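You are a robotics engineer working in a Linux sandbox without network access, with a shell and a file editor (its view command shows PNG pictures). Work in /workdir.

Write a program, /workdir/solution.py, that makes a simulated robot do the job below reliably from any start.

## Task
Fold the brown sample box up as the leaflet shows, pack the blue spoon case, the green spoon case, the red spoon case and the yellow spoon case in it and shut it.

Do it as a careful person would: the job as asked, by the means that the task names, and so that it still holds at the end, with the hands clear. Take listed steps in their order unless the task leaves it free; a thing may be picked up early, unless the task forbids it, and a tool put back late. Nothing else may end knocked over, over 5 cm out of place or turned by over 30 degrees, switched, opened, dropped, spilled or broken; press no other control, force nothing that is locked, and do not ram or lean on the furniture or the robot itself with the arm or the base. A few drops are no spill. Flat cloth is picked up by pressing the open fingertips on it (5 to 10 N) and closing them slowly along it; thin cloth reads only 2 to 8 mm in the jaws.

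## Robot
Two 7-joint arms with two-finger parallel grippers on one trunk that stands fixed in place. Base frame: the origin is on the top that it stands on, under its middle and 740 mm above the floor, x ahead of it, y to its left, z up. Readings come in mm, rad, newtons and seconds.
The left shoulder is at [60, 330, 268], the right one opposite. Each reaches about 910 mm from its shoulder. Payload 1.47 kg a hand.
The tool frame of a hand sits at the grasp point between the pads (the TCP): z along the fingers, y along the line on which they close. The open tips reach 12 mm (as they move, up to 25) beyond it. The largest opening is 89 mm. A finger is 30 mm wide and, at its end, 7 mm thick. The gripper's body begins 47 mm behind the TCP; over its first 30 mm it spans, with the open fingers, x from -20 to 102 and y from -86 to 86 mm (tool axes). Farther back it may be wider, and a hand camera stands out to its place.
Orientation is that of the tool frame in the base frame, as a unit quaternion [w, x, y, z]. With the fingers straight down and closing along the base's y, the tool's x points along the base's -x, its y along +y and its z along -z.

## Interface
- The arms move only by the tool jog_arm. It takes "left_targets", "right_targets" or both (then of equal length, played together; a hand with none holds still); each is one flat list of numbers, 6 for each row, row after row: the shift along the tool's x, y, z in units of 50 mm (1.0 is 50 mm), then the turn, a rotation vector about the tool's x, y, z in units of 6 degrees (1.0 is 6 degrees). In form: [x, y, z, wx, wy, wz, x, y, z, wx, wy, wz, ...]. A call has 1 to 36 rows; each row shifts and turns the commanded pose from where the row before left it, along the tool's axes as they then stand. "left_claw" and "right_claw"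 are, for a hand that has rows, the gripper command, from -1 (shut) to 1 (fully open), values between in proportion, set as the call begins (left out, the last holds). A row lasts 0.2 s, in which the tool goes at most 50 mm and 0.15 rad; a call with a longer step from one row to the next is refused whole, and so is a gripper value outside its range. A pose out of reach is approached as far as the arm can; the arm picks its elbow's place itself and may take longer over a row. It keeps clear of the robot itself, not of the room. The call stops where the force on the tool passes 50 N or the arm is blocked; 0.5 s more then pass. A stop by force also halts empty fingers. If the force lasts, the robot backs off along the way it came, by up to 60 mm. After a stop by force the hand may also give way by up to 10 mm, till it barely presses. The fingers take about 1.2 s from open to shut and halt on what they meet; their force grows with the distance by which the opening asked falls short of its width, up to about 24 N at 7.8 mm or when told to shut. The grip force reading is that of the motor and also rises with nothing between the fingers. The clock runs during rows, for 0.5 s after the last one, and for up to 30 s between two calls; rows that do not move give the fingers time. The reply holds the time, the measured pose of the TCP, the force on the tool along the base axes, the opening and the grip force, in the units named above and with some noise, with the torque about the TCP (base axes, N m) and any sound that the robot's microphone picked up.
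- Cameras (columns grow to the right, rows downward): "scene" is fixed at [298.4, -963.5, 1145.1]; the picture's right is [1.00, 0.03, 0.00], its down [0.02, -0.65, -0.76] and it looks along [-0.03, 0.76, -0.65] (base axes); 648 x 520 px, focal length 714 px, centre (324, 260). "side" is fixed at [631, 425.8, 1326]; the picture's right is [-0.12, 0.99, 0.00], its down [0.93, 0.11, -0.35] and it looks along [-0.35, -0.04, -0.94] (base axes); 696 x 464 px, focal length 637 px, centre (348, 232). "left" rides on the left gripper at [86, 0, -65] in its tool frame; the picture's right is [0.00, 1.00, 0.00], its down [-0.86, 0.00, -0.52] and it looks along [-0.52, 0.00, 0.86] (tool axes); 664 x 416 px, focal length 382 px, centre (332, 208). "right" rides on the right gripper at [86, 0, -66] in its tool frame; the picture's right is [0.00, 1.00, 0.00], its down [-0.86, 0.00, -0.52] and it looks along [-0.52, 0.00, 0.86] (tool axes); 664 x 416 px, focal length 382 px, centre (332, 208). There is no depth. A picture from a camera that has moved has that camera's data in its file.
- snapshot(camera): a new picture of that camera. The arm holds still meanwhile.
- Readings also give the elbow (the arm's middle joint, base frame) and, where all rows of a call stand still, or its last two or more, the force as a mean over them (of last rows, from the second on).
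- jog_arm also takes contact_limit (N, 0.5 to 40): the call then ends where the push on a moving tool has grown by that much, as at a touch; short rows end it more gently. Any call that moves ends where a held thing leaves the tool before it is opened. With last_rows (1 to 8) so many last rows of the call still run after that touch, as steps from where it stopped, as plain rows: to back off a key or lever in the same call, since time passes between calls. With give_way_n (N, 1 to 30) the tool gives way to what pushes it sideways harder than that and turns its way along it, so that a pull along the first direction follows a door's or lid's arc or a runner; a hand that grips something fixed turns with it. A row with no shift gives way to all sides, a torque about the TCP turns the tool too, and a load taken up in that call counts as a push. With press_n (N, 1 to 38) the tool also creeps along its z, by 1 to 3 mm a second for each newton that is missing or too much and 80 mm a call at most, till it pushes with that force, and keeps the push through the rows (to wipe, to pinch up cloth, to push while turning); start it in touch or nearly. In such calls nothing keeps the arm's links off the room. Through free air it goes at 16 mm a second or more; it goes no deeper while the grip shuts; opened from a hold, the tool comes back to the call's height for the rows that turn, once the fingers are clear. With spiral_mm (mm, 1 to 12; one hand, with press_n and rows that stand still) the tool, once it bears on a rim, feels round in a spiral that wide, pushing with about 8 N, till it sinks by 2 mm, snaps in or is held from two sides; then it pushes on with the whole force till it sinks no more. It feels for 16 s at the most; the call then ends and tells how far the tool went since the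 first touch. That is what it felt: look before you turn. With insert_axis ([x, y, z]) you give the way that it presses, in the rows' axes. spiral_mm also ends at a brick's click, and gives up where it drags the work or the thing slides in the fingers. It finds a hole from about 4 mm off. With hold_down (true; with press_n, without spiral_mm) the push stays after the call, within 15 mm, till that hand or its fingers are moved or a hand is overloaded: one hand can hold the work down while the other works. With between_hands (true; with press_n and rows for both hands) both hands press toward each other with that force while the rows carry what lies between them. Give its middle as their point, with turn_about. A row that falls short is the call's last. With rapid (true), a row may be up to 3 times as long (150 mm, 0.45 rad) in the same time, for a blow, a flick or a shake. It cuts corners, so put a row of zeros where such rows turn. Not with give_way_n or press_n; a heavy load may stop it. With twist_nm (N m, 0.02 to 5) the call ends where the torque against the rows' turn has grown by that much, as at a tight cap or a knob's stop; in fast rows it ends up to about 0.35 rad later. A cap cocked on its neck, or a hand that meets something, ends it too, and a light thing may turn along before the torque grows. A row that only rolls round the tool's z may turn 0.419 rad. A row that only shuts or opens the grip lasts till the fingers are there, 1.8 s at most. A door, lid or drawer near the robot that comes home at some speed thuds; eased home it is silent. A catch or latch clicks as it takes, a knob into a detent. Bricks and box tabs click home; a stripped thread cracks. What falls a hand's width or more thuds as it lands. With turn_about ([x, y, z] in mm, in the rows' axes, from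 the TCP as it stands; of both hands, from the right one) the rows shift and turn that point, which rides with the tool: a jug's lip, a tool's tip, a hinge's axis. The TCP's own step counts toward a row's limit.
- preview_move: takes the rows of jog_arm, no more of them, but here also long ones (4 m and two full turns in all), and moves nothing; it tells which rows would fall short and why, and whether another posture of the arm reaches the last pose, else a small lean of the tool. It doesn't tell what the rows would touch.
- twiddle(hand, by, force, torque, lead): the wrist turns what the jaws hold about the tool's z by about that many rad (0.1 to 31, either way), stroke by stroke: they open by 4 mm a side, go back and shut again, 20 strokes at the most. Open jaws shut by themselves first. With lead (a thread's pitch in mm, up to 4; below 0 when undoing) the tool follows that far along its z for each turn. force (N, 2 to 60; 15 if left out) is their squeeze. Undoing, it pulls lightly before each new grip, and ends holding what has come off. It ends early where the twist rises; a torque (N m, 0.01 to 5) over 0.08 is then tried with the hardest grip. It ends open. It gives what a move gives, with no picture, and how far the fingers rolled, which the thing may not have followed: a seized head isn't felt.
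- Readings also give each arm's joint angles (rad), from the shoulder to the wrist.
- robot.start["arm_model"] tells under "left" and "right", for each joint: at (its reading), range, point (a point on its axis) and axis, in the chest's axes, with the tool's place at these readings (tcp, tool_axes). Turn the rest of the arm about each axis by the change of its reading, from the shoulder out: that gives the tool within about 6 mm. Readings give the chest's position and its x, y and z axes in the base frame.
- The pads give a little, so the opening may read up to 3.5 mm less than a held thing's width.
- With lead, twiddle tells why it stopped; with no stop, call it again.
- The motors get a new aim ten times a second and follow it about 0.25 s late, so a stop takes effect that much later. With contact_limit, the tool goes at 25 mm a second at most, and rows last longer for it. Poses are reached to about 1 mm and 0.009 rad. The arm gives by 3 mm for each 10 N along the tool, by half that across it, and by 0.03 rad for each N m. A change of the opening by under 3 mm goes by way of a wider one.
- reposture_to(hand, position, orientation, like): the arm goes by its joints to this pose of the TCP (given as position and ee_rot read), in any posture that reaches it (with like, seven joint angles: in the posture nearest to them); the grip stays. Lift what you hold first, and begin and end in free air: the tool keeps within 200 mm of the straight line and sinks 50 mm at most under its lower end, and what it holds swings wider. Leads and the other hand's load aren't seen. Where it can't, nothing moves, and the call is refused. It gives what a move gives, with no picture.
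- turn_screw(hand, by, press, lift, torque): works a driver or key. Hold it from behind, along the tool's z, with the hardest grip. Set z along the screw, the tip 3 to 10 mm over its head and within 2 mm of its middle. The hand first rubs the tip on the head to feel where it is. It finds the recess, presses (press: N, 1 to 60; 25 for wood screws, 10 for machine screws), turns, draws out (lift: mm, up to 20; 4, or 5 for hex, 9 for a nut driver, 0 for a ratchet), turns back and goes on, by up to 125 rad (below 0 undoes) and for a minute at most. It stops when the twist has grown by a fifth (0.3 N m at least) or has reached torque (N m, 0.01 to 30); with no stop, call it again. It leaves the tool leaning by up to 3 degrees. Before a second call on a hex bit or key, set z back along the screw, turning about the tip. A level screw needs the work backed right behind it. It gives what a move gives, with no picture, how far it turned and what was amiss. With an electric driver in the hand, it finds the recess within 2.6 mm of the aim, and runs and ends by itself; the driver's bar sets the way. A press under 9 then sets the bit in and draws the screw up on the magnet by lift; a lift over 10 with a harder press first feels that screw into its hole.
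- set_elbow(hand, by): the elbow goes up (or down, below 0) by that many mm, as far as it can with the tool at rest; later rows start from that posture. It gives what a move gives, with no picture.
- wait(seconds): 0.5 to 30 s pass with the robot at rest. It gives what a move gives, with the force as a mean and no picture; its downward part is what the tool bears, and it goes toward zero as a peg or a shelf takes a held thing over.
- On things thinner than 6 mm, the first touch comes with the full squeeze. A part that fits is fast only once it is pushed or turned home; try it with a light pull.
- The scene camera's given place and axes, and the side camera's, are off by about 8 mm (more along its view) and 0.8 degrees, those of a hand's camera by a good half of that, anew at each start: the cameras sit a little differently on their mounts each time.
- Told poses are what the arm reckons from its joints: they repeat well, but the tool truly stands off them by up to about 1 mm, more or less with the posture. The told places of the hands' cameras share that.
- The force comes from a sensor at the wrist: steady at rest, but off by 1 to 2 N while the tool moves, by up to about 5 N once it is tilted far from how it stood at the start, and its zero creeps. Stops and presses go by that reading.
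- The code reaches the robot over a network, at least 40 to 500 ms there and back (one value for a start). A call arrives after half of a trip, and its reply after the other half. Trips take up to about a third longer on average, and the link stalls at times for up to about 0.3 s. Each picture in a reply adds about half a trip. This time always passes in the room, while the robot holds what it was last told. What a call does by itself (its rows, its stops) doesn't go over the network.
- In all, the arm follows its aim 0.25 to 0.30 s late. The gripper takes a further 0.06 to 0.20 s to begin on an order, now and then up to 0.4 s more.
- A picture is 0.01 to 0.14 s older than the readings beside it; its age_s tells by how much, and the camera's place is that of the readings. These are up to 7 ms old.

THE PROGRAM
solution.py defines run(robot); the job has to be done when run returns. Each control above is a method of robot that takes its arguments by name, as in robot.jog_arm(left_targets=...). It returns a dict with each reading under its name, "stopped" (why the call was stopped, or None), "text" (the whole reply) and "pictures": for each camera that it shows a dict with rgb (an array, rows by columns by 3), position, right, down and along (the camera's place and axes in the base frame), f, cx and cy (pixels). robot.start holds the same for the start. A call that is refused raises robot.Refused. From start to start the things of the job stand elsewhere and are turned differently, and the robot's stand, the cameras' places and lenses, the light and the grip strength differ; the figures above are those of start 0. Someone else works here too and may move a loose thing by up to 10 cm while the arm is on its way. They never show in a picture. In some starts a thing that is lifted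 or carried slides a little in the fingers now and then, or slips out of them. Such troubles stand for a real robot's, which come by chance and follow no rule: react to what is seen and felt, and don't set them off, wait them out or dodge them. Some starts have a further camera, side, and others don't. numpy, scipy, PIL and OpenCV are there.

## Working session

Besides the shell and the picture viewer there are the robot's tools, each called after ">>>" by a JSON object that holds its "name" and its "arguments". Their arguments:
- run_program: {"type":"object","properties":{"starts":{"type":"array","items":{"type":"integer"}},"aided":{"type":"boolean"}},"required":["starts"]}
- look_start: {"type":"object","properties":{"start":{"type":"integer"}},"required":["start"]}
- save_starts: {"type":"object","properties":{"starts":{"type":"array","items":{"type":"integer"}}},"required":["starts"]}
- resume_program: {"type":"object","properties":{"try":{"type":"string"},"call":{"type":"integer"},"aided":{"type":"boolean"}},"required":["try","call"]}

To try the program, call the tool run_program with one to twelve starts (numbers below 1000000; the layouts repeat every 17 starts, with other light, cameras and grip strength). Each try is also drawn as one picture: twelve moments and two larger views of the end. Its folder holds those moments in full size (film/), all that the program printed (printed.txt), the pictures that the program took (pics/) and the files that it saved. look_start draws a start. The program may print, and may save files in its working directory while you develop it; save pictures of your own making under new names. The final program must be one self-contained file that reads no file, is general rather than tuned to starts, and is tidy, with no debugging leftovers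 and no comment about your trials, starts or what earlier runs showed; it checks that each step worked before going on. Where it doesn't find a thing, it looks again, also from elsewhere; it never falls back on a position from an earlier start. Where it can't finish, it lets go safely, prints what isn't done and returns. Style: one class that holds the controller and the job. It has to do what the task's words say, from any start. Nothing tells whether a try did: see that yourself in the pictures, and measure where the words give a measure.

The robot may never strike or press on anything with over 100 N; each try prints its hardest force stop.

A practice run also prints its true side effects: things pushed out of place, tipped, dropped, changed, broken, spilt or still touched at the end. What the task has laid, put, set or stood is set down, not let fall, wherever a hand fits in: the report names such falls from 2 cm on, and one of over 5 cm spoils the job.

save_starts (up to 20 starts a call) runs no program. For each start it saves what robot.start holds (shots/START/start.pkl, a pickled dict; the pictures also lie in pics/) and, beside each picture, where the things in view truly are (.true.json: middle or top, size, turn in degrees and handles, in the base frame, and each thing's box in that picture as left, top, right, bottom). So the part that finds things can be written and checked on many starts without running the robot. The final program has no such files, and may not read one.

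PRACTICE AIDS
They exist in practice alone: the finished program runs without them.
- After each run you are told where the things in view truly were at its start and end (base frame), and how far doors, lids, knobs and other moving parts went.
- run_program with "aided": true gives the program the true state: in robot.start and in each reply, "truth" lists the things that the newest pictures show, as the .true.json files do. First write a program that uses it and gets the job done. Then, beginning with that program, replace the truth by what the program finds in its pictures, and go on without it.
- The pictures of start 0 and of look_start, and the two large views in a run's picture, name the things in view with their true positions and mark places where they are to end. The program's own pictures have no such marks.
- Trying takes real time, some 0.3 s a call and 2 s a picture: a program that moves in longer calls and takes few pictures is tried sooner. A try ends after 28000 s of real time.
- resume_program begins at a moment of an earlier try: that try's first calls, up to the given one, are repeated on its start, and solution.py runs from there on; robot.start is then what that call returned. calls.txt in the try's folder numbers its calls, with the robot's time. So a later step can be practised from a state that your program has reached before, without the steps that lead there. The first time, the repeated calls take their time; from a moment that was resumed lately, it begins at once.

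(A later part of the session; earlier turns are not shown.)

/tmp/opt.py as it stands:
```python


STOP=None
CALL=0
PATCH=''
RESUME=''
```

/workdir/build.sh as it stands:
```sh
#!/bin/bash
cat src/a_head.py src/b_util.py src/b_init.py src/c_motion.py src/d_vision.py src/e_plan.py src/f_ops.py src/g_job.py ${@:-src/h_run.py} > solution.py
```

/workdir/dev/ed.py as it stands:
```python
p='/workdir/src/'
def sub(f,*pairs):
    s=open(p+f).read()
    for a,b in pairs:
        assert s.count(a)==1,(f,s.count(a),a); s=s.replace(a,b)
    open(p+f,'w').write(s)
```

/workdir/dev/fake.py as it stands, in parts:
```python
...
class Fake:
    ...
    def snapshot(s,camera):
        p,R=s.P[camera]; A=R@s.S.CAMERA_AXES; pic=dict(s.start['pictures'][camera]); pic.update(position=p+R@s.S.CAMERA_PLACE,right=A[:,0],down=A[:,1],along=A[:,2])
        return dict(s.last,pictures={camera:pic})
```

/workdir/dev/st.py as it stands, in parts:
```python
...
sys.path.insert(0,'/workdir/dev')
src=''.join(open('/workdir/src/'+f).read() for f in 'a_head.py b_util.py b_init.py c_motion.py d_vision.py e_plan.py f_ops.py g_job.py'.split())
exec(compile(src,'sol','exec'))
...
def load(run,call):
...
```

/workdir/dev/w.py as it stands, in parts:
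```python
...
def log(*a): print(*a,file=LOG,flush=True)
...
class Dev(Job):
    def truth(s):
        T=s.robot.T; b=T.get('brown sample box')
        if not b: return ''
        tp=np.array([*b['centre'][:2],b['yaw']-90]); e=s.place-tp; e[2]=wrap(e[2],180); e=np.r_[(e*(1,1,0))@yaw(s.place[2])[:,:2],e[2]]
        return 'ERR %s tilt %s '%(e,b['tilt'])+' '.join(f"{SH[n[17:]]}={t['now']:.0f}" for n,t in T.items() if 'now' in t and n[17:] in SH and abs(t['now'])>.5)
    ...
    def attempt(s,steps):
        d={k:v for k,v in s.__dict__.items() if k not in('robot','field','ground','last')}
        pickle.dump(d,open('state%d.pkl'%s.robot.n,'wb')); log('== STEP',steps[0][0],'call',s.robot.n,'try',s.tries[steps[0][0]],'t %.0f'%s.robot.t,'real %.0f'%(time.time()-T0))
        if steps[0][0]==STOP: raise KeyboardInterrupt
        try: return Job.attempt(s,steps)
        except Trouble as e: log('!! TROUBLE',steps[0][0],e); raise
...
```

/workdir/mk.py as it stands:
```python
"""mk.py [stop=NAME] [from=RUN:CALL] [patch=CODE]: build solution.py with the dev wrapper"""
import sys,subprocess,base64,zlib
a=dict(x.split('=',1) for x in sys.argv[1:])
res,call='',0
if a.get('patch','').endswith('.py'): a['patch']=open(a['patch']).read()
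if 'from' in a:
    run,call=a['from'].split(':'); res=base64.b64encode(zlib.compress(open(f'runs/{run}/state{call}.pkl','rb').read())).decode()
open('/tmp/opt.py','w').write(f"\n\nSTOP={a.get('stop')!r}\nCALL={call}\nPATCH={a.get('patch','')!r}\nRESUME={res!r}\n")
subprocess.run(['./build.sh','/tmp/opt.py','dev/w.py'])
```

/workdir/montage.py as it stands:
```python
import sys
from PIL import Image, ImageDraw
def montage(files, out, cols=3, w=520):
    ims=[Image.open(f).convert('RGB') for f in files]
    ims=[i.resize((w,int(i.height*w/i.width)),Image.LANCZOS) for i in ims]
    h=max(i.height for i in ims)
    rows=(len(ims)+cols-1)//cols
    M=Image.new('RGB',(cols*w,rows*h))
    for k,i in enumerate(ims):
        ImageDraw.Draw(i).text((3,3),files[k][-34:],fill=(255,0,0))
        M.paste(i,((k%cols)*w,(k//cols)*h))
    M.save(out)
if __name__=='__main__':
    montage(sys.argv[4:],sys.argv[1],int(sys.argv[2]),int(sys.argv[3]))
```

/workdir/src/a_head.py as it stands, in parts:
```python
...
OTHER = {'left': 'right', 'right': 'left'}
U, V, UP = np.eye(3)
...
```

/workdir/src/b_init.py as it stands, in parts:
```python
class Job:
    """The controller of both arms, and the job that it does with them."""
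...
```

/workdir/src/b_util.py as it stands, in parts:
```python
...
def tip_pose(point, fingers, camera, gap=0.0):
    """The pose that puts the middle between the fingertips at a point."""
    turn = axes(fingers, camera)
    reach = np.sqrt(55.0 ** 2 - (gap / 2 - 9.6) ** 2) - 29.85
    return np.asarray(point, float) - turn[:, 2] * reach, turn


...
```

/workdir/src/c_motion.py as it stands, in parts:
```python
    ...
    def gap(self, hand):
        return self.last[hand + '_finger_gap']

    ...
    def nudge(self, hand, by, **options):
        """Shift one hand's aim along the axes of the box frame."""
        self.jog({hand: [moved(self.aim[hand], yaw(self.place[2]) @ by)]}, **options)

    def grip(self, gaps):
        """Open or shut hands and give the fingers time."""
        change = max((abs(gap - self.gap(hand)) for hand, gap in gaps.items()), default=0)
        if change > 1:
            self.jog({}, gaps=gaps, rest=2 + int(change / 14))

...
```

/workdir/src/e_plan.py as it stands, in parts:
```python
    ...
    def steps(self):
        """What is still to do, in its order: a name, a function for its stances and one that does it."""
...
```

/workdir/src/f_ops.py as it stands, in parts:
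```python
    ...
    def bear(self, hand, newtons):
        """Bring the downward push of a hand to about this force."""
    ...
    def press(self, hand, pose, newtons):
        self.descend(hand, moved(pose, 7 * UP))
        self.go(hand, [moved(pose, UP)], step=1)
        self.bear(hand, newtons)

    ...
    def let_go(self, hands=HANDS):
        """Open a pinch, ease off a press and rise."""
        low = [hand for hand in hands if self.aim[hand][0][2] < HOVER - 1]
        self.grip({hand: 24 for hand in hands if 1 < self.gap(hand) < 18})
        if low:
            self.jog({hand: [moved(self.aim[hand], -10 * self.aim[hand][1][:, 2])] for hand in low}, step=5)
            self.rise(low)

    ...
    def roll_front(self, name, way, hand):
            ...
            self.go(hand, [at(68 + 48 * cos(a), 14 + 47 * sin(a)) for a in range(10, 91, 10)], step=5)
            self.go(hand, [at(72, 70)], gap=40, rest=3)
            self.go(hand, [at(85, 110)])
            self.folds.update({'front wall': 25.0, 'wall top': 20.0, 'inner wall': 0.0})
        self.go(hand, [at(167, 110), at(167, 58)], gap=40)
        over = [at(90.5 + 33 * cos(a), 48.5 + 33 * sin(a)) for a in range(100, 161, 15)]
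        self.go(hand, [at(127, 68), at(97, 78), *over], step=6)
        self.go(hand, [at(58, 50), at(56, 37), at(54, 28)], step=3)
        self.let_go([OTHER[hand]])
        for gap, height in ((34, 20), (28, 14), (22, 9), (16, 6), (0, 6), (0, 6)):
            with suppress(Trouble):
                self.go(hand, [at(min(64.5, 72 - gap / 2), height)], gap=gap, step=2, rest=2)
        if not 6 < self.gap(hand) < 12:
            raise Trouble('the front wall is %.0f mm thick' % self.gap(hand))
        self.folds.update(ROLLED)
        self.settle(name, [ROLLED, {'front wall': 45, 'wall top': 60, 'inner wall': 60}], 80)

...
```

>>> {"name": "resume_program", "arguments": {"try": "047_start0", "call": 345, "aided": true}}

```text
start 0: the program did not end by itself; ended at 566 s after 55 calls; force stops 0; side effects: sample box front is still touched; sample box inner is still touched; picture: runs/050_start0/film.png
truly, at the start (base frame, mm): brown sample box middle [269.0, 130.0, 2.0], turned 102.0 degrees; blue spoon case middle [264.0, 371.0, 14.0], turned 82.0 degrees; brown sample box inside top [267.0, 130.0, 3.0], turned 102.0 degrees; green spoon case middle [282.0, 467.0, 14.0], turned 77.0 degrees; red spoon case middle [191.0, 384.0, 14.0], turned 75.0 degrees; yellow spoon case middle [209.0, 481.0, 14.0], turned 81.0 degrees; brown sample box left front ear middle [384.0, 38.0, 2.0], turned to -0.0 degrees (shut 90.0, open 0.0); brown sample box front wall middle [357.0, 150.0, 2.0], turned to -0.0 degrees (shut 90.0, open 0.0); brown sample box wall top middle [383.0, 156.0, 2.0], turned to -0.0 degrees (shut 90.0, open 0.0); brown sample box inner wall middle [409.0, 161.0, 2.0], turned to -0.0 degrees (shut 90.0, open 0.0); brown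 sample box left side middle [293.0, 18.0, 2.0], turned to 0.0 degrees (shut 90.0, open 0.0); blue t-shirt middle [19.0, 701.0, 22.0], its own corners (two of the hem, then the upper outer ends) [[-140.0, 810.0, 40.0], [129.0, 801.0, 34.0], [176.0, 678.0, 20.0], [-119.0, 655.0, 36.0]], the middle of its top edge [54.0, 576.0, 44.0], 23% lying open; laundry basket middle [15.0, 700.0, 25.0], turned 90.0 degrees; brown sample box left back ear middle [206.0, -1.0, 2.0], turned to 0.0 degrees (shut 90.0, open 0.0); brown sample box right front ear middle [334.0, 263.0, 2.0], turned to -0.0 degrees (shut 90.0, open 0.0); brown sample box back wall middle [180.0, 111.0, 2.0], turned to -0.0 degrees (shut 90.0, open 0.0)
truly, at the end (base frame, mm): brown sample box middle [300.0, -79.0, 2.0], turned -1.0 degrees; blue spoon case middle [264.0, 371.0, 14.0], turned 82.0 degrees; brown sample box inside top [300.0, -77.0, 3.0], turned -1.0 degrees; green spoon case middle [282.0, 467.0, 14.0], turned 77.0 degrees; red spoon case middle [191.0, 384.0, 14.0], turned 75.0 degrees; yellow spoon case middle [209.0, 481.0, 14.0], turned 81.0 degrees; brown sample box inner wall middle [299.0, -132.0, 27.0], turned to 76.8 degrees (shut 90.0, open 0.0); brown sample box front wall middle [299.0, -146.0, 25.0], turned to 88.6 degrees (shut 90.0, open 0.0); brown sample box wall top middle [299.0, -143.0, 49.0], turned to 86.6 degrees (shut 90.0, open 0.0); brown sample box right front ear middle [361.0, -143.0, 26.0], turned to 89.5 degrees (shut 90.0, open 0.0); brown sample box right side middle [392.0, -80.0, 25.0], turned to 88.9 degrees (shut 90.0, open 0.0); brown sample box left front ear middle [236.0, -141.0, 26.0], turned to 89.5 degrees (shut 90.0, open 0.0); brown sample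 box left back ear middle [235.0, -9.0, 25.0], turned to 78.8 degrees (shut 90.0, open 0.0); brown sample box left side middle [208.0, -77.0, 25.0], turned to 88.9 degrees (shut 90.0, open 0.0); brown sample box right back ear middle [367.0, -11.0, 25.0], turned to 77.9 degrees (shut 90.0, open 0.0); brown sample box back wall middle [301.0, 12.0, 2.0], turned to 0.0 degrees (shut 90.0, open 0.0)
truly, parts that move: brown sample box left front ear turns from 90 (shut) to 0 (open) degrees: -0 at the start, -0 to 98 on the way, 89.5 at the end; brown sample box front wall turns from 90 (shut) to 0 (open) degrees: -0 at the start, -0 to 88.7 on the way, 88.6 at the end; brown sample box wall top turns from 90 (shut) to 0 (open) degrees: -0 at the start, -0 to 96.7 on the way, 86.6 at the end; brown sample box inner wall turns from 90 (shut) to 0 (open) degrees: -0 at the start, -5 to 76.8 on the way, 76.8 at the end; brown sample box left side turns from 90 (shut) to 0 (open) degrees: 0 at the start, 0 to 90 on the way, 88.9 at the end; brown sample box left back ear turns from 90 (shut) to 0 (open) degrees: 0 at the start, 0 to 79.4 on the way, 78.8 at the end; brown sample box right front ear turns from 90 (shut) to 0 (open) degrees: -0 at the start, -0 to 101.2 on the way, 89.5 at the end; brown sample box back wall turns from 90 (shut) to 0 (open) degrees: -0 at the start, -0 to 0.2 on the way, 0 at the end
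stopped
```

```bash
cd /workdir && grep -v -E ' snap |bear' runs/050_start0/log.txt | tail -22 | sed 's/  */ /g' | cut -c1-170
```

```text
 TRU ERR [-0.9 -0.9 -0.9] tilt 0 LBE=79 LS=77 IW=-5 WT=12 LFE=88 FW=84 RFE=88 RBE=78 RS=76 grip 19.5 21.1
382 542s jog <module>/roll_front l F[-1.7 0.2 17.6] R [72.4 30. 95.4] F[0.4 0.4 0.2] g39.9 
383 543s jog <module>/roll_front l F[-1.6 0.5 17.4] R [ 86.1 29.8 135.4] F[-0.2 -0.3 -0.2] g39.9 
384 545s jog <module>/roll_front l F[-1.8 0.2 17.4] R [167.2 30.2 82.9] F[-0.2 0.2 -0.2] g39.9 
385 550s jog <module>/roll_front l F[-1.8 0.3 17.4] R [58.6 30.4 86.9] F[ 0. -1.1 4.3] g39.9 
 TRU ERR [-0.9 -0.9 -0.9] tilt 0 LBE=79 LS=82 IW=11 WT=65 LFE=98 FW=86 RFE=101 RBE=78 RS=80 grip 19.9 0.2
387 554s jog <module>/roll_front l F[-1.9 0.1 17.1] R [51.9 31. 56.9] F[-2. -3.2 7. ] g41.2 
 TRU ERR [-0.9 -0.9 -0.9] tilt 0 LBE=79 LS=90 IW=23 WT=96 LFE=90 FW=88 RFE=93 RBE=78 RS=92 grip 19.3 1.6
389 555s jog <module>/roll_front/let_go L [-33.9 -48.1 28.2] F[0.2 0.6 1.3] g0.0 r F[-1.2 -0.8 6. ] 
390 556s jog roll_front/let_go/rise L [-34.7 -48.3 123.4] F[-0.2 0.2 -0.2] g0.0 r F[-1.5 -0.9 5.6] 
391 558s jog <module>/roll_front R [52.8 31.3 49. ] F[-0.5 -1.4 7.1] g36.0 
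 TRU ERR [-0.9 -0.9 -0.9] tilt 0 LBE=79 LS=90 IW=43 WT=96 LFE=90 FW=88 RFE=91 RBE=78 RS=92 grip 19.8 1.7
393 560s jog <module>/roll_front R [54.7 31.8 44.6] F[-1. -0.1 2.1] g31.7 stopped in row 5 (right hand): the held thing left the tool; the commanded pose is now the measu
394 562s jog <module>/roll_front R [61.2 30. 34.2] F[0.3 0.2 1.4] g24.8 stopped in row 8 (right hand): the held thing left the tool; the commanded pose is now the measure
395 564s jog <module>/roll_front R [61.5 30.8 34.3] F[-0.6 -1.8 10.4] g22.8 
 TRU ERR [-4.9 -1.9 0.1] tilt 0 LBE=79 LS=89 IW=69 WT=92 LFE=90 FW=89 RFE=90 RBE=78 RS=89 grip 19.4 18.7
397 565s jog <module>/roll_front R [62.2 30.9 34.1] F[-0.1 -2.6 9.6] g21.4 
 TRU ERR [-4.9 -1.9 0.1] tilt 0 LBE=79 LS=89 IW=76 WT=87 LFE=90 FW=89 RFE=90 RBE=78 RS=89 grip 19.6 20.7
399 566s jog <module>/roll_front R [62.3 31. 34.1] F[ 0.2 -2.5 10.9] g21.1 
 TRU ERR [-4.9 -1.9 0.1] tilt 0 LBE=79 LS=89 IW=77 WT=87 LFE=90 FW=89 RFE=90 RBE=78 RS=89 grip 19.7 20.4
!! the front wall is 21 mm thick
END t 566 real 126
```

```bash
cd /workdir && cat > dev/x2.py <<'E'
def tr():
    r.snapshot(camera='scene'); log('  TRU',j.truth(),'grip %.1f %.1f'%(j.last['left_grip_force'],j.last['right_grip_force']))
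try: Job.attempt(j,j.steps())
except Trouble as e: log('!!',e)
tr()
for k in range(6):
    with suppress(Trouble): j.nudge('right',1.5*UP,rest=2)
    tr()
    if j.gap('right')<12: break
j.grip({'right':24}); tr()
raise KeyboardInterrupt
E
python mk.py from=047_start0:345 patch=dev/x2.py
```

```text
(no output)
```

>>> {"name": "resume_program", "arguments": {"try": "047_start0", "call": 345}}

```text
start 0: the program did not end by itself; ended at 576 s after 63 calls; force stops 0; side effects: sample box front is still touched; sample box inner is still touched; picture: runs/051_start0/film.png
truly, at the start (base frame, mm): brown sample box middle [269.0, 130.0, 2.0], turned 102.0 degrees; blue spoon case middle [264.0, 371.0, 14.0], turned 82.0 degrees; brown sample box inside top [267.0, 130.0, 3.0], turned 102.0 degrees; green spoon case middle [282.0, 467.0, 14.0], turned 77.0 degrees; red spoon case middle [191.0, 384.0, 14.0], turned 75.0 degrees; yellow spoon case middle [209.0, 481.0, 14.0], turned 81.0 degrees; brown sample box left front ear middle [384.0, 38.0, 2.0], turned to -0.0 degrees (shut 90.0, open 0.0); brown sample box front wall middle [357.0, 150.0, 2.0], turned to -0.0 degrees (shut 90.0, open 0.0); brown sample box wall top middle [383.0, 156.0, 2.0], turned to -0.0 degrees (shut 90.0, open 0.0); brown sample box inner wall middle [409.0, 161.0, 2.0], turned to -0.0 degrees (shut 90.0, open 0.0); brown sample box left side middle [293.0, 18.0, 2.0], turned to 0.0 degrees (shut 90.0, open 0.0); blue t-shirt middle [19.0, 701.0, 22.0], its own corners (two of the hem, then the upper outer ends) [[-140.0, 810.0, 40.0], [129.0, 801.0, 34.0], [176.0, 678.0, 20.0], [-119.0, 655.0, 36.0]], the middle of its top edge [54.0, 576.0, 44.0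], 23% lying open; laundry basket middle [15.0, 700.0, 25.0], turned 90.0 degrees; brown sample box left back ear middle [206.0, -1.0, 2.0], turned to 0.0 degrees (shut 90.0, open 0.0); brown sample box right front ear middle [334.0, 263.0, 2.0], turned to -0.0 degrees (shut 90.0, open 0.0); brown sample box back wall middle [180.0, 111.0, 2.0], turned to -0.0 degrees (shut 90.0, open 0.0)
truly, at the end (base frame, mm): brown sample box middle [298.0, -83.0, 2.0], turned -1.0 degrees; blue spoon case middle [264.0, 371.0, 14.0], turned 82.0 degrees; brown sample box inside top [298.0, -82.0, 3.0], turned -1.0 degrees; green spoon case middle [282.0, 467.0, 14.0], turned 77.0 degrees; red spoon case middle [191.0, 384.0, 14.0], turned 75.0 degrees; yellow spoon case middle [209.0, 481.0, 14.0], turned 81.0 degrees; brown sample box wall top middle [297.0, -148.0, 49.0], turned to 91.6 degrees (shut 90.0, open 0.0); brown sample box inner wall middle [297.0, -134.0, 28.0], turned to 63.0 degrees (shut 90.0, open 0.0); brown sample box front wall middle [297.0, -151.0, 25.0], turned to 88.6 degrees (shut 90.0, open 0.0); brown sample box right front ear middle [360.0, -148.0, 25.0], turned to 89.8 degrees (shut 90.0, open 0.0); brown sample box right side middle [390.0, -85.0, 25.0], turned to 89.3 degrees (shut 90.0, open 0.0); brown sample box left front ear middle [234.0, -146.0, 25.0], turned to 89.7 degrees (shut 90.0, open 0.0); brown sample box left back ear middle [233.0, -14.0, 25.0], turned to 78.9 degrees (shut 90.0, open 0.0); brown sample box left side middle [206.0, -82.0, 25.0], turned to 89.3 degrees (shut 90.0, open 0.0); brown sample box right back ear middle [365.0, -16.0, 25.0], turned to 78.0 degrees (shut 90.0, open 0.0); brown sample box back wall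 middle [299.0, 7.0, 2.0], turned to 0.0 degrees (shut 90.0, open 0.0)
truly, parts that move: brown sample box left front ear turns from 90 (shut) to 0 (open) degrees: -0 at the start, -0 to 98.6 on the way, 89.7 at the end; brown sample box front wall turns from 90 (shut) to 0 (open) degrees: -0 at the start, -0 to 89.5 on the way, 88.6 at the end; brown sample box wall top turns from 90 (shut) to 0 (open) degrees: -0 at the start, -0 to 98.3 on the way, 91.6 at the end; brown sample box inner wall turns from 90 (shut) to 0 (open) degrees: -0 at the start, -5.8 to 68.8 on the way, 63 at the end; brown sample box left side turns from 90 (shut) to 0 (open) degrees: 0 at the start, 0 to 90.2 on the way, 89.3 at the end; brown sample box left back ear turns from 90 (shut) to 0 (open) degrees: 0 at the start, 0 to 79.3 on the way, 78.9 at the end; brown sample box right front ear turns from 90 (shut) to 0 (open) degrees: -0 at the start, -0 to 101.4 on the way, 89.8 at the end; brown sample box back wall turns from 90 (shut) to 0 (open) degrees: -0 at the start, -0 to 0.4 on the way, 0 at the end
stopped
```

```bash
cd /workdir && grep -v -E ' snap |bear' runs/051_start0/log.txt | tail -22 | sed 's/  */ /g' | cut -c1-170
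```

```text
389 559s jog <module>/roll_front R [52.3 32.7 45.4] F[-1.6 -0.7 3. ] g31.7 stopped in row 5 (right hand): the held thing left the tool; the commanded pose is now the meas
390 561s jog <module>/roll_front R [55.9 31.9 41.2] F[-0.5 -0.4 0.3] g23.8 stopped in row 6 (right hand): the held thing left the tool; the commanded pose is now the meas
391 563s jog <module>/roll_front R [58.3 33.1 39.8] F[-7.3 -3.7 19.1] g22.1 
392 565s jog <module>/roll_front R [59.3 33.4 39.7] F[-6.4 -4.6 18.9] g22.1 
393 566s jog <module>/roll_front R [59.5 33.5 39.7] F[-5.9 -3.9 18.5] g21.4 
!! the front wall is 21 mm thick
 TRU grip 20.0 23.2
395 567s jog <module> R [60.5 33.8 39.8] F[-5.8 -2.6 16.1] g21.4 
 TRU grip 19.4 22.4
397 569s jog <module> R [61. 33.7 39.7] F[-4.8 -1.1 11.4] g21.4 
 TRU grip 18.9 22.0
399 570s jog <module> R [61.9 33.7 39.7] F[-3.8 -0.4 9. ] g21.1 
 TRU grip 19.2 22.1
401 572s jog <module> R [63.4 32.8 39.9] F[-1. 0.9 6.6] g21.1 
 TRU grip 19.6 21.9
403 573s jog <module> R [63.5 32.6 39.9] F[-0.9 1.1 3.6] g21.1 
 TRU grip 19.6 21.2
405 574s jog <module> R [64.5 30.9 40.7] F[-0.4 1. 1.8] g20.8 
 TRU grip 19.3 20.8
407 576s jog <module>/grip R [64.6 30.3 39.9] F[0.1 0.1 0.3] g25.7 
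 TRU grip 19.7 3.1
END t 576 real 136
```

```bash
cd /workdir && cat > /tmp/e.py <<'E'
exec(open('/workdir/dev/ed.py').read())
sub('f_ops.py',('''        self.let_go([OTHER[hand]])
        for gap, height in ((34, 20), (28, 14), (22, 9), (16, 6), (0, 6), (0, 6)):
            with suppress(Trouble):
                self.go(hand, [at(min(64.5, 72 - gap / 2), height)], gap=gap, step=2, rest=2)
''','''        for gap, u, height in ((34, 54, 20), (29, 56, 14), (29, 57, 5), (0, 61, 5), (0, 64, 8), (0, 66, 11)):
            for _ in range(3):
                with suppress(Trouble):
                    self.bear(OTHER[hand], 25)
                    self.go(hand, [at(u, height)], gap=gap, step=2, rest=2)
                    break
            if self.gap(hand) < 12:
                break
'''))
E
python /tmp/e.py; cat > dev/x2.py <<'E'
def tr():
    r.snapshot(camera='scene'); log('  TRU',j.truth(),'grip %.1f %.1f'%(j.last['left_grip_force'],j.last['right_grip_force']))
go0=j.go
def go(hand,poses,*a,**k):
    go0(hand,poses,*a,**k)
    if poses[-1][0][0]<70 and poses[-1][0][0]>40 and poses[-1][0][2]<60: tr()
j.go=go
try: Job.attempt(j,j.steps())
except Trouble as e: log('!!',e)
raise KeyboardInterrupt
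E
python mk.py from=047_start0:345 patch=dev/x2.py
```

```text
(no output)
```

>>> {"name": "resume_program", "arguments": {"try": "047_start0", "call": 345, "aided": true}}

```text
start 0: the program did not end by itself; ended at 587 s after 70 calls; force stops 0; side effects: none; picture: runs/052_start0/film.png
truly, at the start (base frame, mm): brown sample box middle [269.0, 130.0, 2.0], turned 102.0 degrees; blue spoon case middle [264.0, 371.0, 14.0], turned 82.0 degrees; brown sample box inside top [267.0, 130.0, 3.0], turned 102.0 degrees; green spoon case middle [282.0, 467.0, 14.0], turned 77.0 degrees; red spoon case middle [191.0, 384.0, 14.0], turned 75.0 degrees; yellow spoon case middle [209.0, 481.0, 14.0], turned 81.0 degrees; brown sample box left front ear middle [384.0, 38.0, 2.0], turned to -0.0 degrees (shut 90.0, open 0.0); brown sample box front wall middle [357.0, 150.0, 2.0], turned to -0.0 degrees (shut 90.0, open 0.0); brown sample box wall top middle [383.0, 156.0, 2.0], turned to -0.0 degrees (shut 90.0, open 0.0); brown sample box inner wall middle [409.0, 161.0, 2.0], turned to -0.0 degrees (shut 90.0, open 0.0); brown sample box left side middle [293.0, 18.0, 2.0], turned to 0.0 degrees (shut 90.0, open 0.0); blue t-shirt middle [19.0, 701.0, 22.0], its own corners (two of the hem, then the upper outer ends) [[-140.0, 810.0, 40.0], [129.0, 801.0, 34.0], [176.0, 678.0, 20.0], [-119.0, 655.0, 36.0]], the middle of its top edge [54.0, 576.0, 44.0], 23% lying open; laundry basket middle [15.0, 700.0, 25.0], turned 90.0 degrees; brown sample box left back ear middle [206.0, -1.0, 2.0], turned to 0.0 degrees (shut 90.0, open 0.0); brown sample box right front ear middle [334.0, 263.0, 2.0], turned to -0.0 degrees (shut 90.0, open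 0.0); brown sample box back wall middle [180.0, 111.0, 2.0], turned to -0.0 degrees (shut 90.0, open 0.0)
truly, at the end (base frame, mm): brown sample box middle [298.0, -75.0, 2.0], turned 0.0 degrees; blue spoon case middle [264.0, 371.0, 14.0], turned 82.0 degrees; brown sample box inside top [298.0, -73.0, 3.0], turned 0.0 degrees; green spoon case middle [282.0, 467.0, 14.0], turned 77.0 degrees; red spoon case middle [191.0, 384.0, 14.0], turned 75.0 degrees; yellow spoon case middle [209.0, 481.0, 14.0], turned 81.0 degrees; brown sample box wall top middle [298.0, -139.0, 49.0], turned to 79.2 degrees (shut 90.0, open 0.0); brown sample box inner wall middle [298.0, -135.0, 27.0], turned to 99.7 degrees (shut 90.0, open 0.0); brown sample box front wall middle [298.0, -142.0, 25.0], turned to 89.5 degrees (shut 90.0, open 0.0); brown sample box right front ear middle [361.0, -139.0, 26.0], turned to 89.6 degrees (shut 90.0, open 0.0); brown sample box left back ear middle [233.0, -7.0, 26.0], turned to 79.1 degrees (shut 90.0, open 0.0); brown sample box left side middle [206.0, -75.0, 25.0], turned to 88.7 degrees (shut 90.0, open 0.0); brown sample box right side middle [390.0, -75.0, 25.0], turned to 88.7 degrees (shut 90.0, open 0.0); brown sample box left front ear middle [235.0, -138.0, 26.0], turned to 89.6 degrees (shut 90.0, open 0.0); brown sample box back wall middle [299.0, 15.0, 2.0], turned to 0.0 degrees (shut 90.0, open 0.0); brown sample box right back ear middle [365.0, -7.0, 26.0], turned to 78.2 degrees (shut 90.0, open 0.0)
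truly, parts that move: brown sample box left front ear turns from 90 (shut) to 0 (open) degrees: -0 at the start, -0 to 99 on the way, 89.6 at the end; brown sample box front wall turns from 90 (shut) to 0 (open) degrees: -0 at the start, -0 to 90.2 on the way, 89.5 at the end; brown sample box wall top turns from 90 (shut) to 0 (open) degrees: -0 at the start, -0 to 98.4 on the way, 79.2 at the end; brown sample box inner wall turns from 90 (shut) to 0 (open) degrees: -0 at the start, -6.7 to 108.7 on the way, 99.7 at the end; brown sample box left side turns from 90 (shut) to 0 (open) degrees: 0 at the start, 0 to 90.1 on the way, 88.7 at the end; brown sample box left back ear turns from 90 (shut) to 0 (open) degrees: 0 at the start, 0 to 79.4 on the way, 79.1 at the end; brown sample box right front ear turns from 90 (shut) to 0 (open) degrees: -0 at the start, -0 to 101.9 on the way, 89.6 at the end; brown sample box back wall turns from 90 (shut) to 0 (open) degrees: -0 at the start, -0 to 0.2 on the way, 0 at the end
stopped
```

```bash
cd /workdir && grep -v -E ' snap ' runs/052_start0/log.txt | tail -32 | sed 's/  */ /g; s/<module>.//' | cut -c1-150
```

```text
 TRU ERR [-0.8 -0.9 -0.9] tilt 0 LBE=79 LS=90 IW=22 WT=96 LFE=90 FW=89 RFE=95 RBE=78 RS=92 grip 19.3 1.9
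386 556s jog roll_front/bear L [-28. -45.3 26.8] F[-1.4 0.9 17.2] g0.0 r F[-1.9 -0.9 5.9] 
387 557s jog roll_front/bear L [-28. -45.3 26.7] F[-1.6 0.1 19.4] g0.0 r F[-1.7 -0.9 5.8] 
388 558s jog roll_front/bear L [-28. -45.3 26.7] F[-2.5 -0.3 21.6] g0.0 r F[-1.5 -0.9 5.6] 
389 559s jog roll_front/bear L [-28. -45.3 26.7] F[-2.6 -0.6 21.4] g0.0 r F[-1.4 -0.7 5.5] 
390 560s jog roll_front/bear L [-28. -45.2 26.6] F[-3.5 -1.4 23.8] g0.0 r F[-1.4 -0.5 5.3] 
391 562s jog roll_front l F[-3.5 -1.2 24.1] R [51.3 31.7 49. ] F[ 1. -1.2 8. ] g36.3 
 TRU ERR [-0.8 -0.9 -0.9] tilt 0 LBE=79 LS=90 IW=38 WT=98 LFE=90 FW=90 RFE=92 RBE=78 RS=92 grip 19.8 3.3
393 564s jog roll_front R [53.5 31.7 40.9] F[-0.2 -0.1 0.9] g30.0 stopped in row 6 (right hand): the held thing left the tool; the commanded pose is n
394 566s jog roll_front/bear L [-27.8 -45.3 27.3] F[-2.1 -0.6 6.2] g0.0 
395 568s jog roll_front/bear L [-28.1 -45.4 26.9] F[-4. -2.1 10.9] g0.0 
396 569s jog roll_front/bear L [-28. -45.3 26.8] F[-4.6 -2.7 13.2] g0.0 
397 570s jog roll_front/bear L [-27.9 -45.2 26.7] F[-5.6 -3.1 16. ] g0.0 
398 571s jog roll_front/bear L [-27.9 -45.2 26.6] F[-6.5 -3.4 18.4] g0.0 
399 572s jog roll_front/bear L [-27.8 -45.1 26.6] F[-7.6 -4. 20.8] g0.0 
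400 573s jog roll_front/bear L [-27.7 -45.1 26.6] F[-7. -4. 20.8] g0.0 
401 574s jog roll_front/bear L [-27.6 -45. 26.5] F[-8.6 -4.7 23.6] g0.0 
402 576s jog roll_front l F[-8.4 -4.3 23.3] R [54.4 31.9 40.6] F[-0.3 1.8 3.7] g30.0 
 TRU ERR [-1.8 -0.9 -0.9] tilt 0 LBE=79 LS=90 IW=49 WT=98 LFE=90 FW=90 RFE=90 RBE=78 RS=91 grip 19.4 2.3
404 578s jog roll_front l F[-7.6 -4.2 22.7] R [55.9 31.4 31. ] F[-0.4 -0.6 4.8] g29.7 
 TRU ERR [-2.8 -1. -0.9] tilt 0 LBE=79 LS=90 IW=57 WT=98 LFE=90 FW=90 RFE=90 RBE=78 RS=91 grip 19.5 0.4
406 580s jog roll_front l F[-6. -3. 21.2] R [59.8 31.4 31.7] F[0.9 1.1 4.5] g22.1 
 TRU ERR [-2.8 -1. -0.9] tilt 0 LBE=79 LS=89 IW=80 WT=84 LFE=90 FW=89 RFE=90 RBE=78 RS=89 grip 19.8 23.5
408 581s jog roll_front/bear L [-26.5 -44.3 26.5] F[-7.7 -3.6 24.3] g0.0 r F[4.6 2.3 5.4] 
409 583s jog roll_front l F[-7.4 -3.5 23.9] R [65.6 31.5 31.5] F[ 3.6 4.5 -2.5] g9.6 
 TRU ERR [-2.8 -1. -0.9] tilt 0 LBE=79 LS=88 IW=109 WT=72 LFE=90 FW=90 RFE=90 RBE=78 RS=88 grip 19.5 24.0
411 584s jog settle/let_go/grip l F[-6.9 -3.5 23.5] R [63.6 30.3 32. ] F[-0.3 -0.1 -0.2] g24.4 
412 586s jog roll_front/settle/let_go L [-29.6 -45.4 27.7] F[1.1 0.3 2.6] g0.0 R [63.9 30.1 42. ] F[0.1 0.1 0.2] g24.4 
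413 587s jog settle/let_go/rise L [-31. -45.6 124.2] F[0.5 0.4 0.4] g0.0 R [ 63.6 29.9 125.3] F[-0.4 -0. 0. ] g24.4 
 FIT 0.99 [299.5 -74.6 -90.5] LS=92 LFE=90 LBE=81 RS=91 RFE=90 RBE=79 FW=89 WT=92 IW=90
 TRU ERR [-0.4 1.5 -0.5] tilt 0 LBE=79 LS=89 IW=100 WT=79 LFE=90 FW=90 RFE=90 RBE=78 RS=89
END t 587 real 144
```

```bash
cd /workdir && grep -h -i -E 'heard|click' runs/05[0-2]*/log.txt runs/03[0-8]*/printed.txt | head; ls v | head -80; ls shots/9 shots/9/pics; python - <<'E'
import json
for t in json.load(open('/workdir/shots/9/pics/000_scene.true.json'))[:30]: 
    if 'wall' in t['name'] or t['name'] in('brown sample box','brown sample box inside'): print(t)
E
```

```text
a.png
a.txt
b.txt
fit0.png
fit1.png
fit10.png
fit11.png
fit2.png
fit3.png
fit4.png
fit5.png
fit6.png
fit7.png
fit8.png
fit9.png
foot.png
m.png
m1.png
m2.png
map0.png
map1.png
mean.png
plan0.png
plan1.png
shots/9:
pics
start.pkl

shots/9/pics:
000_left.json
000_left.png
000_left.true.json
000_right.json
000_right.png
000_right.true.json
000_scene.json
000_scene.png
000_scene.true.json
000_side.json
000_side.png
000_side.true.jsonTraceback (most recent call last):
  File "<stdin>", line 2, in <module>
KeyError: slice(None, 30, None)
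```

```bash
cd /workdir && python - <<'E'
import json
d=json.load(open('/workdir/shots/9/pics/000_scene.true.json'))
print(d.keys() if isinstance(d,dict) else len(d))
for k,v in d.items():
    if isinstance(v,list):
        for t in v:
            if any(w in t['name'] for w in('inner wall','wall top','leaflet','blue spoon')) or t['name'] in('brown sample box','brown sample box inside'): print(t)
E
ls runs/002_start9/pics runs/041_start12/pics | head -30; ls pics
```

```text
dict_keys(['time_s', 'things'])
{'name': 'brown sample box', 'centre': [32.0, -169.0, 2.0], 'size': [183.0, 133.0, 3.0], 'yaw': -89.0, 'tilt': 0, 'foot_top_z': [0.0, 3.0], 'box': [306, 285, 425, 385]}
{'name': 'blue spoon case', 'centre': [265.0, -446.0, 14.0], 'size': [62.0, 36.0, 19.0], 'yaw': 177.0, 'tilt': 0, 'foot_top_z': [4.0, 23.0], 'box': [309, 185, 343, 209]}
{'name': 'brown sample box inside', 'top': [33.0, -169.0, 3.0], 'size': [156.0, 96.0], 'yaw': -89.0}
{'name': 'box leaflet', 'centre': [502.0, -120.0, 133.0], 'size': [420.0, 193.0, 265.0], 'yaw': -89.0, 'tilt': 0, 'foot_top_z': [0.0, 265.0], 'box': [0, 68, 235, 350]}
runs/002_start9/pics:
000_left.json
000_left.png
000_right.json
000_right.png
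000_scene.json
000_scene.png
000_side.json
000_side.png
002_left.json
002_left.png
004_left.json
004_left.png
006_left.json
006_left.png
009_left.json
009_left.png
011_left.json
011_left.png
013_left.json
013_left.png
015_left.json
015_left.png

runs/041_start12/pics:
000_left.json
000_left.png
000_right.json
000_right.png
000_scene.json
```

```bash
cd /workdir && python montage.py v/m.png 3 664 runs/002_start9/pics/00[2469]_left.png runs/002_start9/pics/01[13]_left.png
```

```text
(no output)
```

View /workdir/v/m.png

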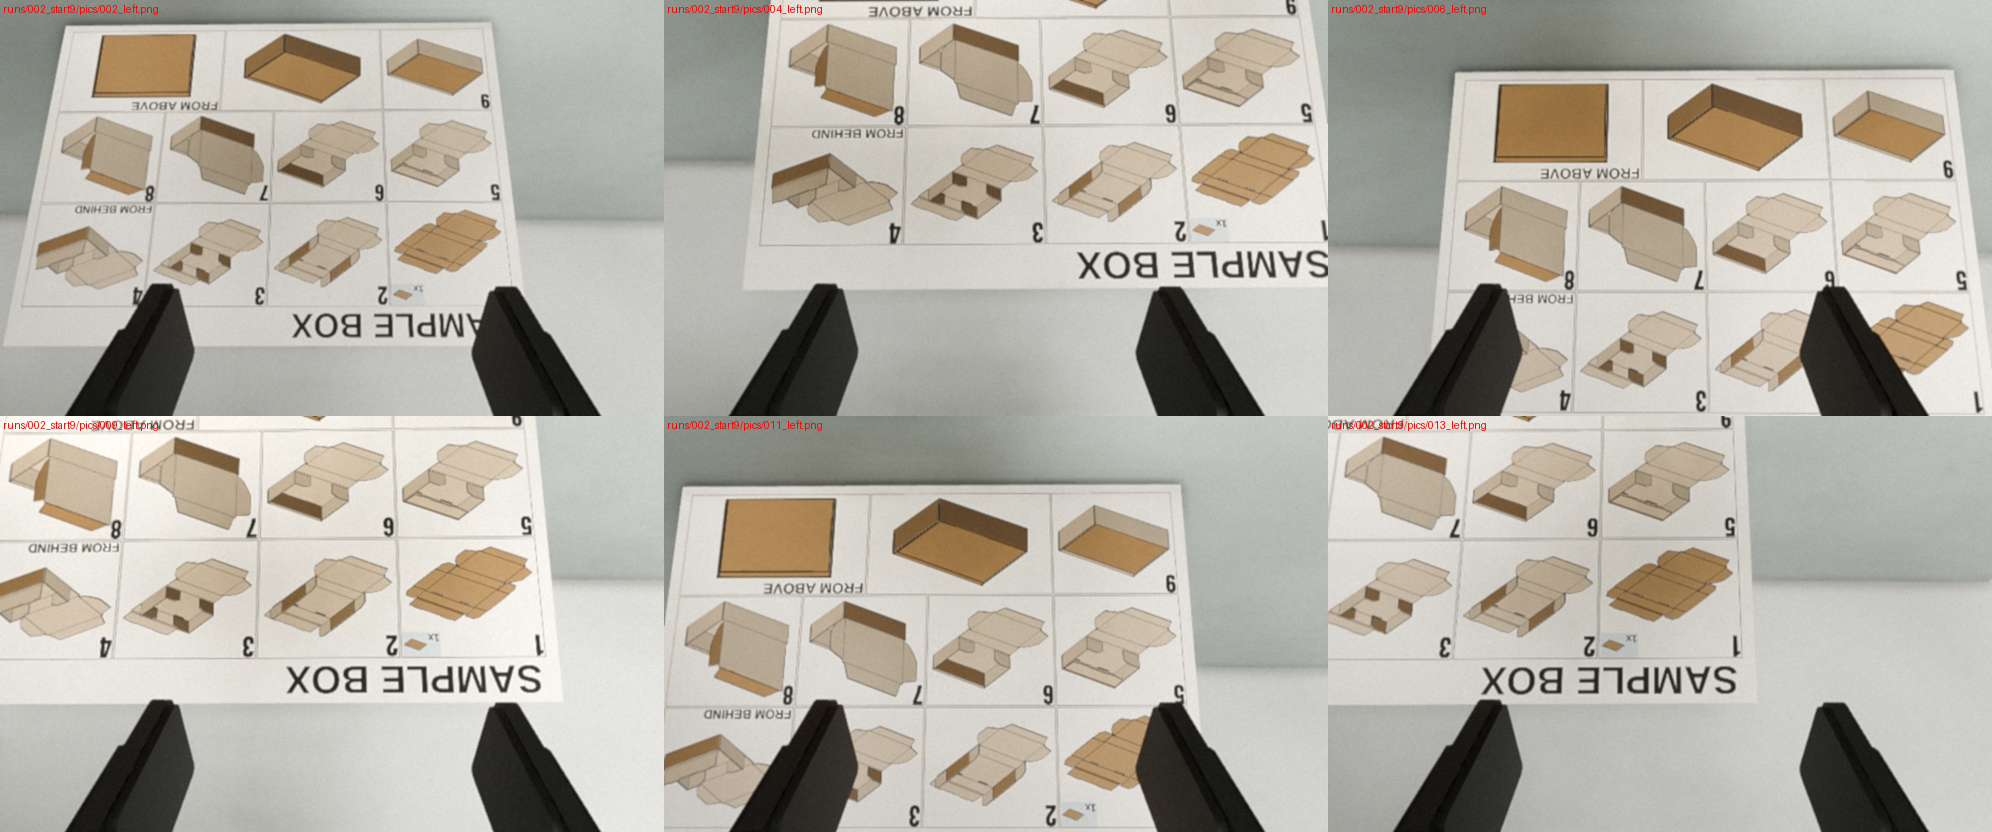

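```bash
cd /workdir && cat > dev/x2.py <<'E'
def tr():
    r.snapshot(camera='scene'); log('  TRU',j.truth(),'grip %.1f %.1f'%(j.last['left_grip_force'],j.last['right_grip_force']))
go0=j.go
def go(hand,poses,*a,**k):
    go0(hand,poses,*a,**k)
    if 5<j.gap(hand)<12: log(repr(j.last['text'][-500:]),list(j.last))
j.go=go
try: Job.attempt(j,j.steps())
except Trouble as e: log('!!',e)
j.go=go0
h='right'
j.grip({h:0})
for v in (51,0):
    j.go(h,[tip_pose((63.5,v,100),-UP,V)])
    j.press(h,tip_pose((63.5,v,51),-UP,V),10); tr()
    j.bear(h,22); tr()
    j.bear(h,34); tr()
    j.let_go([h]); tr()
r.snapshot(camera='right'); r.snapshot(camera='left')
raise KeyboardInterrupt
E
python mk.py from=047_start0:345 patch=dev/x2.py
```

```text
(no output)
```

>>> {"name": "resume_program", "arguments": {"try": "047_start0", "call": 345, "aided": true}}

```text
start 0: the program did not end by itself; ended at 663 s after 139 calls; force stops 0; side effects: none; picture: runs/053_start0/film.png
truly, at the start (base frame, mm): brown sample box middle [269.0, 130.0, 2.0], turned 102.0 degrees; blue spoon case middle [264.0, 371.0, 14.0], turned 82.0 degrees; brown sample box inside top [267.0, 130.0, 3.0], turned 102.0 degrees; green spoon case middle [282.0, 467.0, 14.0], turned 77.0 degrees; red spoon case middle [191.0, 384.0, 14.0], turned 75.0 degrees; yellow spoon case middle [209.0, 481.0, 14.0], turned 81.0 degrees; brown sample box left front ear middle [384.0, 38.0, 2.0], turned to -0.0 degrees (shut 90.0, open 0.0); brown sample box front wall middle [357.0, 150.0, 2.0], turned to -0.0 degrees (shut 90.0, open 0.0); brown sample box wall top middle [383.0, 156.0, 2.0], turned to -0.0 degrees (shut 90.0, open 0.0); brown sample box inner wall middle [409.0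, 161.0, 2.0], turned to -0.0 degrees (shut 90.0, open 0.0); brown sample box left side middle [293.0, 18.0, 2.0], turned to 0.0 degrees (shut 90.0, open 0.0); blue t-shirt middle [19.0, 701.0, 22.0], its own corners (two of the hem, then the upper outer ends) [[-140.0, 810.0, 40.0], [129.0, 801.0, 34.0], [176.0, 678.0, 20.0], [-119.0, 655.0, 36.0]], the middle of its top edge [54.0, 576.0, 44.0], 23% lying open; laundry basket middle [15.0, 700.0, 25.0], turned 90.0 degrees; brown sample box left back ear middle [206.0, -1.0, 2.0], turned to 0.0 degrees (shut 90.0, open 0.0); brown sample box right front ear middle [334.0, 263.0, 2.0], turned to -0.0 degrees (shut 90.0, open 0.0); brown sample box back wall middle [180.0, 111.0, 2.0], turned to -0.0 degrees (shut 90.0, open 0.0)
truly, at the end (base frame, mm): brown sample box middle [301.0, -78.0, 2.0], turned -1.0 degrees; blue spoon case middle [264.0, 371.0, 14.0], turned 82.0 degrees; brown sample box inside top [301.0, -76.0, 3.0], turned -1.0 degrees; green spoon case middle [282.0, 467.0, 14.0], turned 77.0 degrees; red spoon case middle [191.0, 384.0, 14.0], turned 75.0 degrees; yellow spoon case middle [209.0, 481.0, 14.0], turned 81.0 degrees; brown sample box wall top middle [300.0, -142.0, 49.0], turned to 90.9 degrees (shut 90.0, open 0.0); brown sample box inner wall middle [300.0, -138.0, 25.0], turned to 88.2 degrees (shut 90.0, open 0.0); brown sample box front wall middle [300.0, -145.0, 25.0], turned to 89.4 degrees (shut 90.0, open 0.0); brown sample box left back ear middle [237.0, -8.0, 25.0], turned to 78.2 degrees (shut 90.0, open 0.0); brown sample box left side middle [209.0, -76.0, 25.0], turned to 89.4 degrees (shut 90.0, open 0.0); brown sample box left front ear middle [237.0, -140.0,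 25.0], turned to 89.6 degrees (shut 90.0, open 0.0); brown sample box right front ear middle [362.0, -143.0, 25.0], turned to 89.6 degrees (shut 90.0, open 0.0); brown sample box back wall middle [303.0, 12.0, 2.0], turned to -0.0 degrees (shut 90.0, open 0.0); brown sample box right side middle [393.0, -80.0, 25.0], turned to 89.4 degrees (shut 90.0, open 0.0); brown sample box right back ear middle [368.0, -11.0, 25.0], turned to 78.1 degrees (shut 90.0, open 0.0)
truly, parts that move: brown sample box left front ear turns from 90 (shut) to 0 (open) degrees: -0 at the start, -0 to 98.2 on the way, 89.6 at the end; brown sample box front wall turns from 90 (shut) to 0 (open) degrees: -0 at the start, -0 to 90.6 on the way, 89.4 at the end; brown sample box wall top turns from 90 (shut) to 0 (open) degrees: -0 at the start, -0 to 97.6 on the way, 90.9 at the end; brown sample box inner wall turns from 90 (shut) to 0 (open) degrees: -0 at the start, -6.2 to 109.2 on the way, 88.2 at the end; brown sample box left side turns from 90 (shut) to 0 (open) degrees: 0 at the start, 0 to 90 on the way, 89.4 at the end; brown sample box left back ear turns from 90 (shut) to 0 (open) degrees: 0 at the start, 0 to 79.1 on the way, 78.2 at the end; brown sample box right front ear turns from 90 (shut) to 0 (open) degrees: -0 at the start, -0 to 100.5 on the way, 89.6 at the end; brown sample box back wall turns from 90 (shut) to 0 (open) degrees: -0 at the start, -0.1 to 0.7 on the way, -0 at the end
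stopped
```

```bash
cd /workdir && grep -i heard runs/053_start0/log.txt; grep -v -E ' snap |bear' runs/053_start0/log.txt | tail -32 | sed 's/  */ /g; s/<module>.//' | cut -c1-950
```

```text
436 618s jog <module>/press/bear R [63.3 51.7 75.1] F[-0.3  0.2  2.6] g0.0  heard: click, click
421 597s jog roll_front l F[-7.6 -5.4 24.3] R [56.9 31.3 31.4] F[2. 0.2 6. ] g30.4 
422 598s jog roll_front l F[-7.4 -5.6 24.1] R [60.2 31.5 31.5] F[0.9 0.6 5.2] g24.4 
423 600s jog roll_front l F[-5.4 -4.3 22.7] R [63.9 31.4 31.8] F[-0.4 2.2 0.1] g19.5 
424 602s jog roll_front l F[-3.8 -4.6 22.5] R [69.8 30.2 32.3] F[ 6. 6.2 -5.8] g9.2 
", -0.002]\nright_ft_force: [6.5, -6.5, -5.9]\nright_mean force: [4.47, -2.87, -5.35]\nright_torque: [-0.15, -0.12, 0.01]\nright_finger_gap: 9.2\nright_grip_force: 21.6\nright_joint angles: [0.41, -0.033, 0.201, 2.763, 0.014, 0.419, 0.62]\nright_elbow: [94.2, -303.8, 563.1]\nleft joints allow a turn about the tool's z of: [1.745, -6.109]\nright joints allow a turn about the tool's z of: [2.443, -3.665]\nchest position: [0.1, 0.0, 268.0]\nchest axes: [[1.0, 0.0, 0.0001], [0.0, 1.0, 0.0], [-0.0001, 0.0, 1.0]]" ['stopped', 'text', 'time_s', 'left_position', 'left_ee_rot', 'left_ft_force', 'left_mean force', 'left_torque', 'left_finger_gap', 'left_grip_force', 'left_joint angles', 'left_elbow', 'right_position', 'right_ee_rot', 'right_ft_force', 'right_mean force', 'right_torque', 'right_finger_gap', 'right_grip_force', 'right_joint angles', 'right_elbow', "left joints allow a turn about the tool's z of", "right joints allow a turn about th
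425 604s jog settle/let_go/grip l F[-3.9 -4.1 22.2] R [69.9 30.3 32.1] F[-0.4 -0.2 -0.6] g24.4 
426 605s jog roll_front/settle/let_go L [-30.4 -44.3 27.8] F[ 0.7 -0.4 1.9] g0.0 R [65.9 30.5 44.8] F[-0.3 -0.5 -0.2] g24.4 
427 607s jog settle/let_go/rise L [-31.5 -44.6 123.6] F[ 0.1 -0.2 -0.3] g0.0 R [ 65.7 30.7 124.6] F[-0.9 -0.2 -0.2] g24.4 
 FIT 0.99 [300.6 -77.2 -91.6] LS=91 LFE=90 LBE=81 RS=91 RFE=90 RBE=79 FW=89 WT=92 IW=90
 TRU ERR [-0.8 0.6 -0.6] tilt 0 LBE=78 LS=89 IW=100 WT=79 LFE=90 FW=90 RFE=90 RBE=78 RS=89
430 609s jog grip R [ 62.4 28.7 124.2] F[-0.4 -0. -0.3] g0.0 
431 610s jog R [ 64.3 52.2 123.9] F[-0.6 -0.3 -0.1] g0.0 
432 612s jog press/descend 
433 614s jog press/descend R [63.3 51.1 81.1] F[ 0. -0.4 0.2] g0.0 
434 616s jog press R [63.4 51.6 75.4] F[ 0.1 -0.4 0.8] g0.0 
 TRU ERR [-0.8 0.6 -0.6] tilt 0 LBE=78 LS=89 IW=98 WT=80 LFE=90 FW=90 RFE=90 RBE=78 RS=89 grip 19.6 17.5
 TRU ERR [-0.8 0.6 -0.6] tilt 0 LBE=78 LS=89 IW=93 WT=86 LFE=91 FW=90 RFE=91 RBE=78 RS=89 grip 19.8 18.3
 TRU ERR [-0.8 -0.4 -0.6] tilt 0 LBE=78 LS=89 IW=89 WT=90 LFE=91 FW=91 RFE=91 RBE=78 RS=89 grip 19.3 18.4
456 637s jog let_go R [62.4 53.4 73.9] F[-0.6 0.9 8.2] g0.0 
457 638s jog let_go/rise R [ 63.9 51.5 123.9] F[-0.2 -0. 0.1] g0.0 
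 TRU ERR [-0.8 -0.4 -0.6] tilt 0 LBE=78 LS=89 IW=89 WT=90 LFE=90 FW=89 RFE=90 RBE=78 RS=89 grip 19.4 17.8
459 639s jog R [ 63.6 0.2 123.7] F[-0.4 0.2 0.2] g0.0 
460 640s jog press/descend 
461 642s jog press/descend R [63. 0.7 81.5] F[-0. 0.1 0.3] g0.0 
462 644s jog press R [63.5 0.5 74.6] F[ 0.2 0.4 -0.1] g0.0 
 TRU ERR [-0.8 -0.4 -0.6] tilt 0 LBE=78 LS=89 IW=89 WT=90 LFE=90 FW=90 RFE=90 RBE=78 RS=89 grip 19.4 18.1
 TRU ERR [-0.8 -0.4 -0.6] tilt 0 LBE=78 LS=89 IW=89 WT=90 LFE=90 FW=91 RFE=90 RBE=78 RS=89 grip 19.7 18.2
 TRU ERR [-0.8 -0.4 -0.6] tilt 0 LBE=78 LS=89 IW=88 WT=91 LFE=90 FW=91 RFE=90 RBE=78 RS=89 grip 20.2 18.4
480 661s jog let_go R [62.9 1.4 74.1] F[0.9 0.2 5.5] g0.0 
481 663s jog let_go/rise R [ 63.6 0.4 123.4] F[0.3 0.2 0. ] g0.0 
 TRU ERR [-0.8 -0.4 -0.6] tilt 0 LBE=78 LS=89 IW=88 WT=91 LFE=90 FW=89 RFE=90 RBE=78 RS=89 grip 19.4 17.5
END t 663 real 260
```

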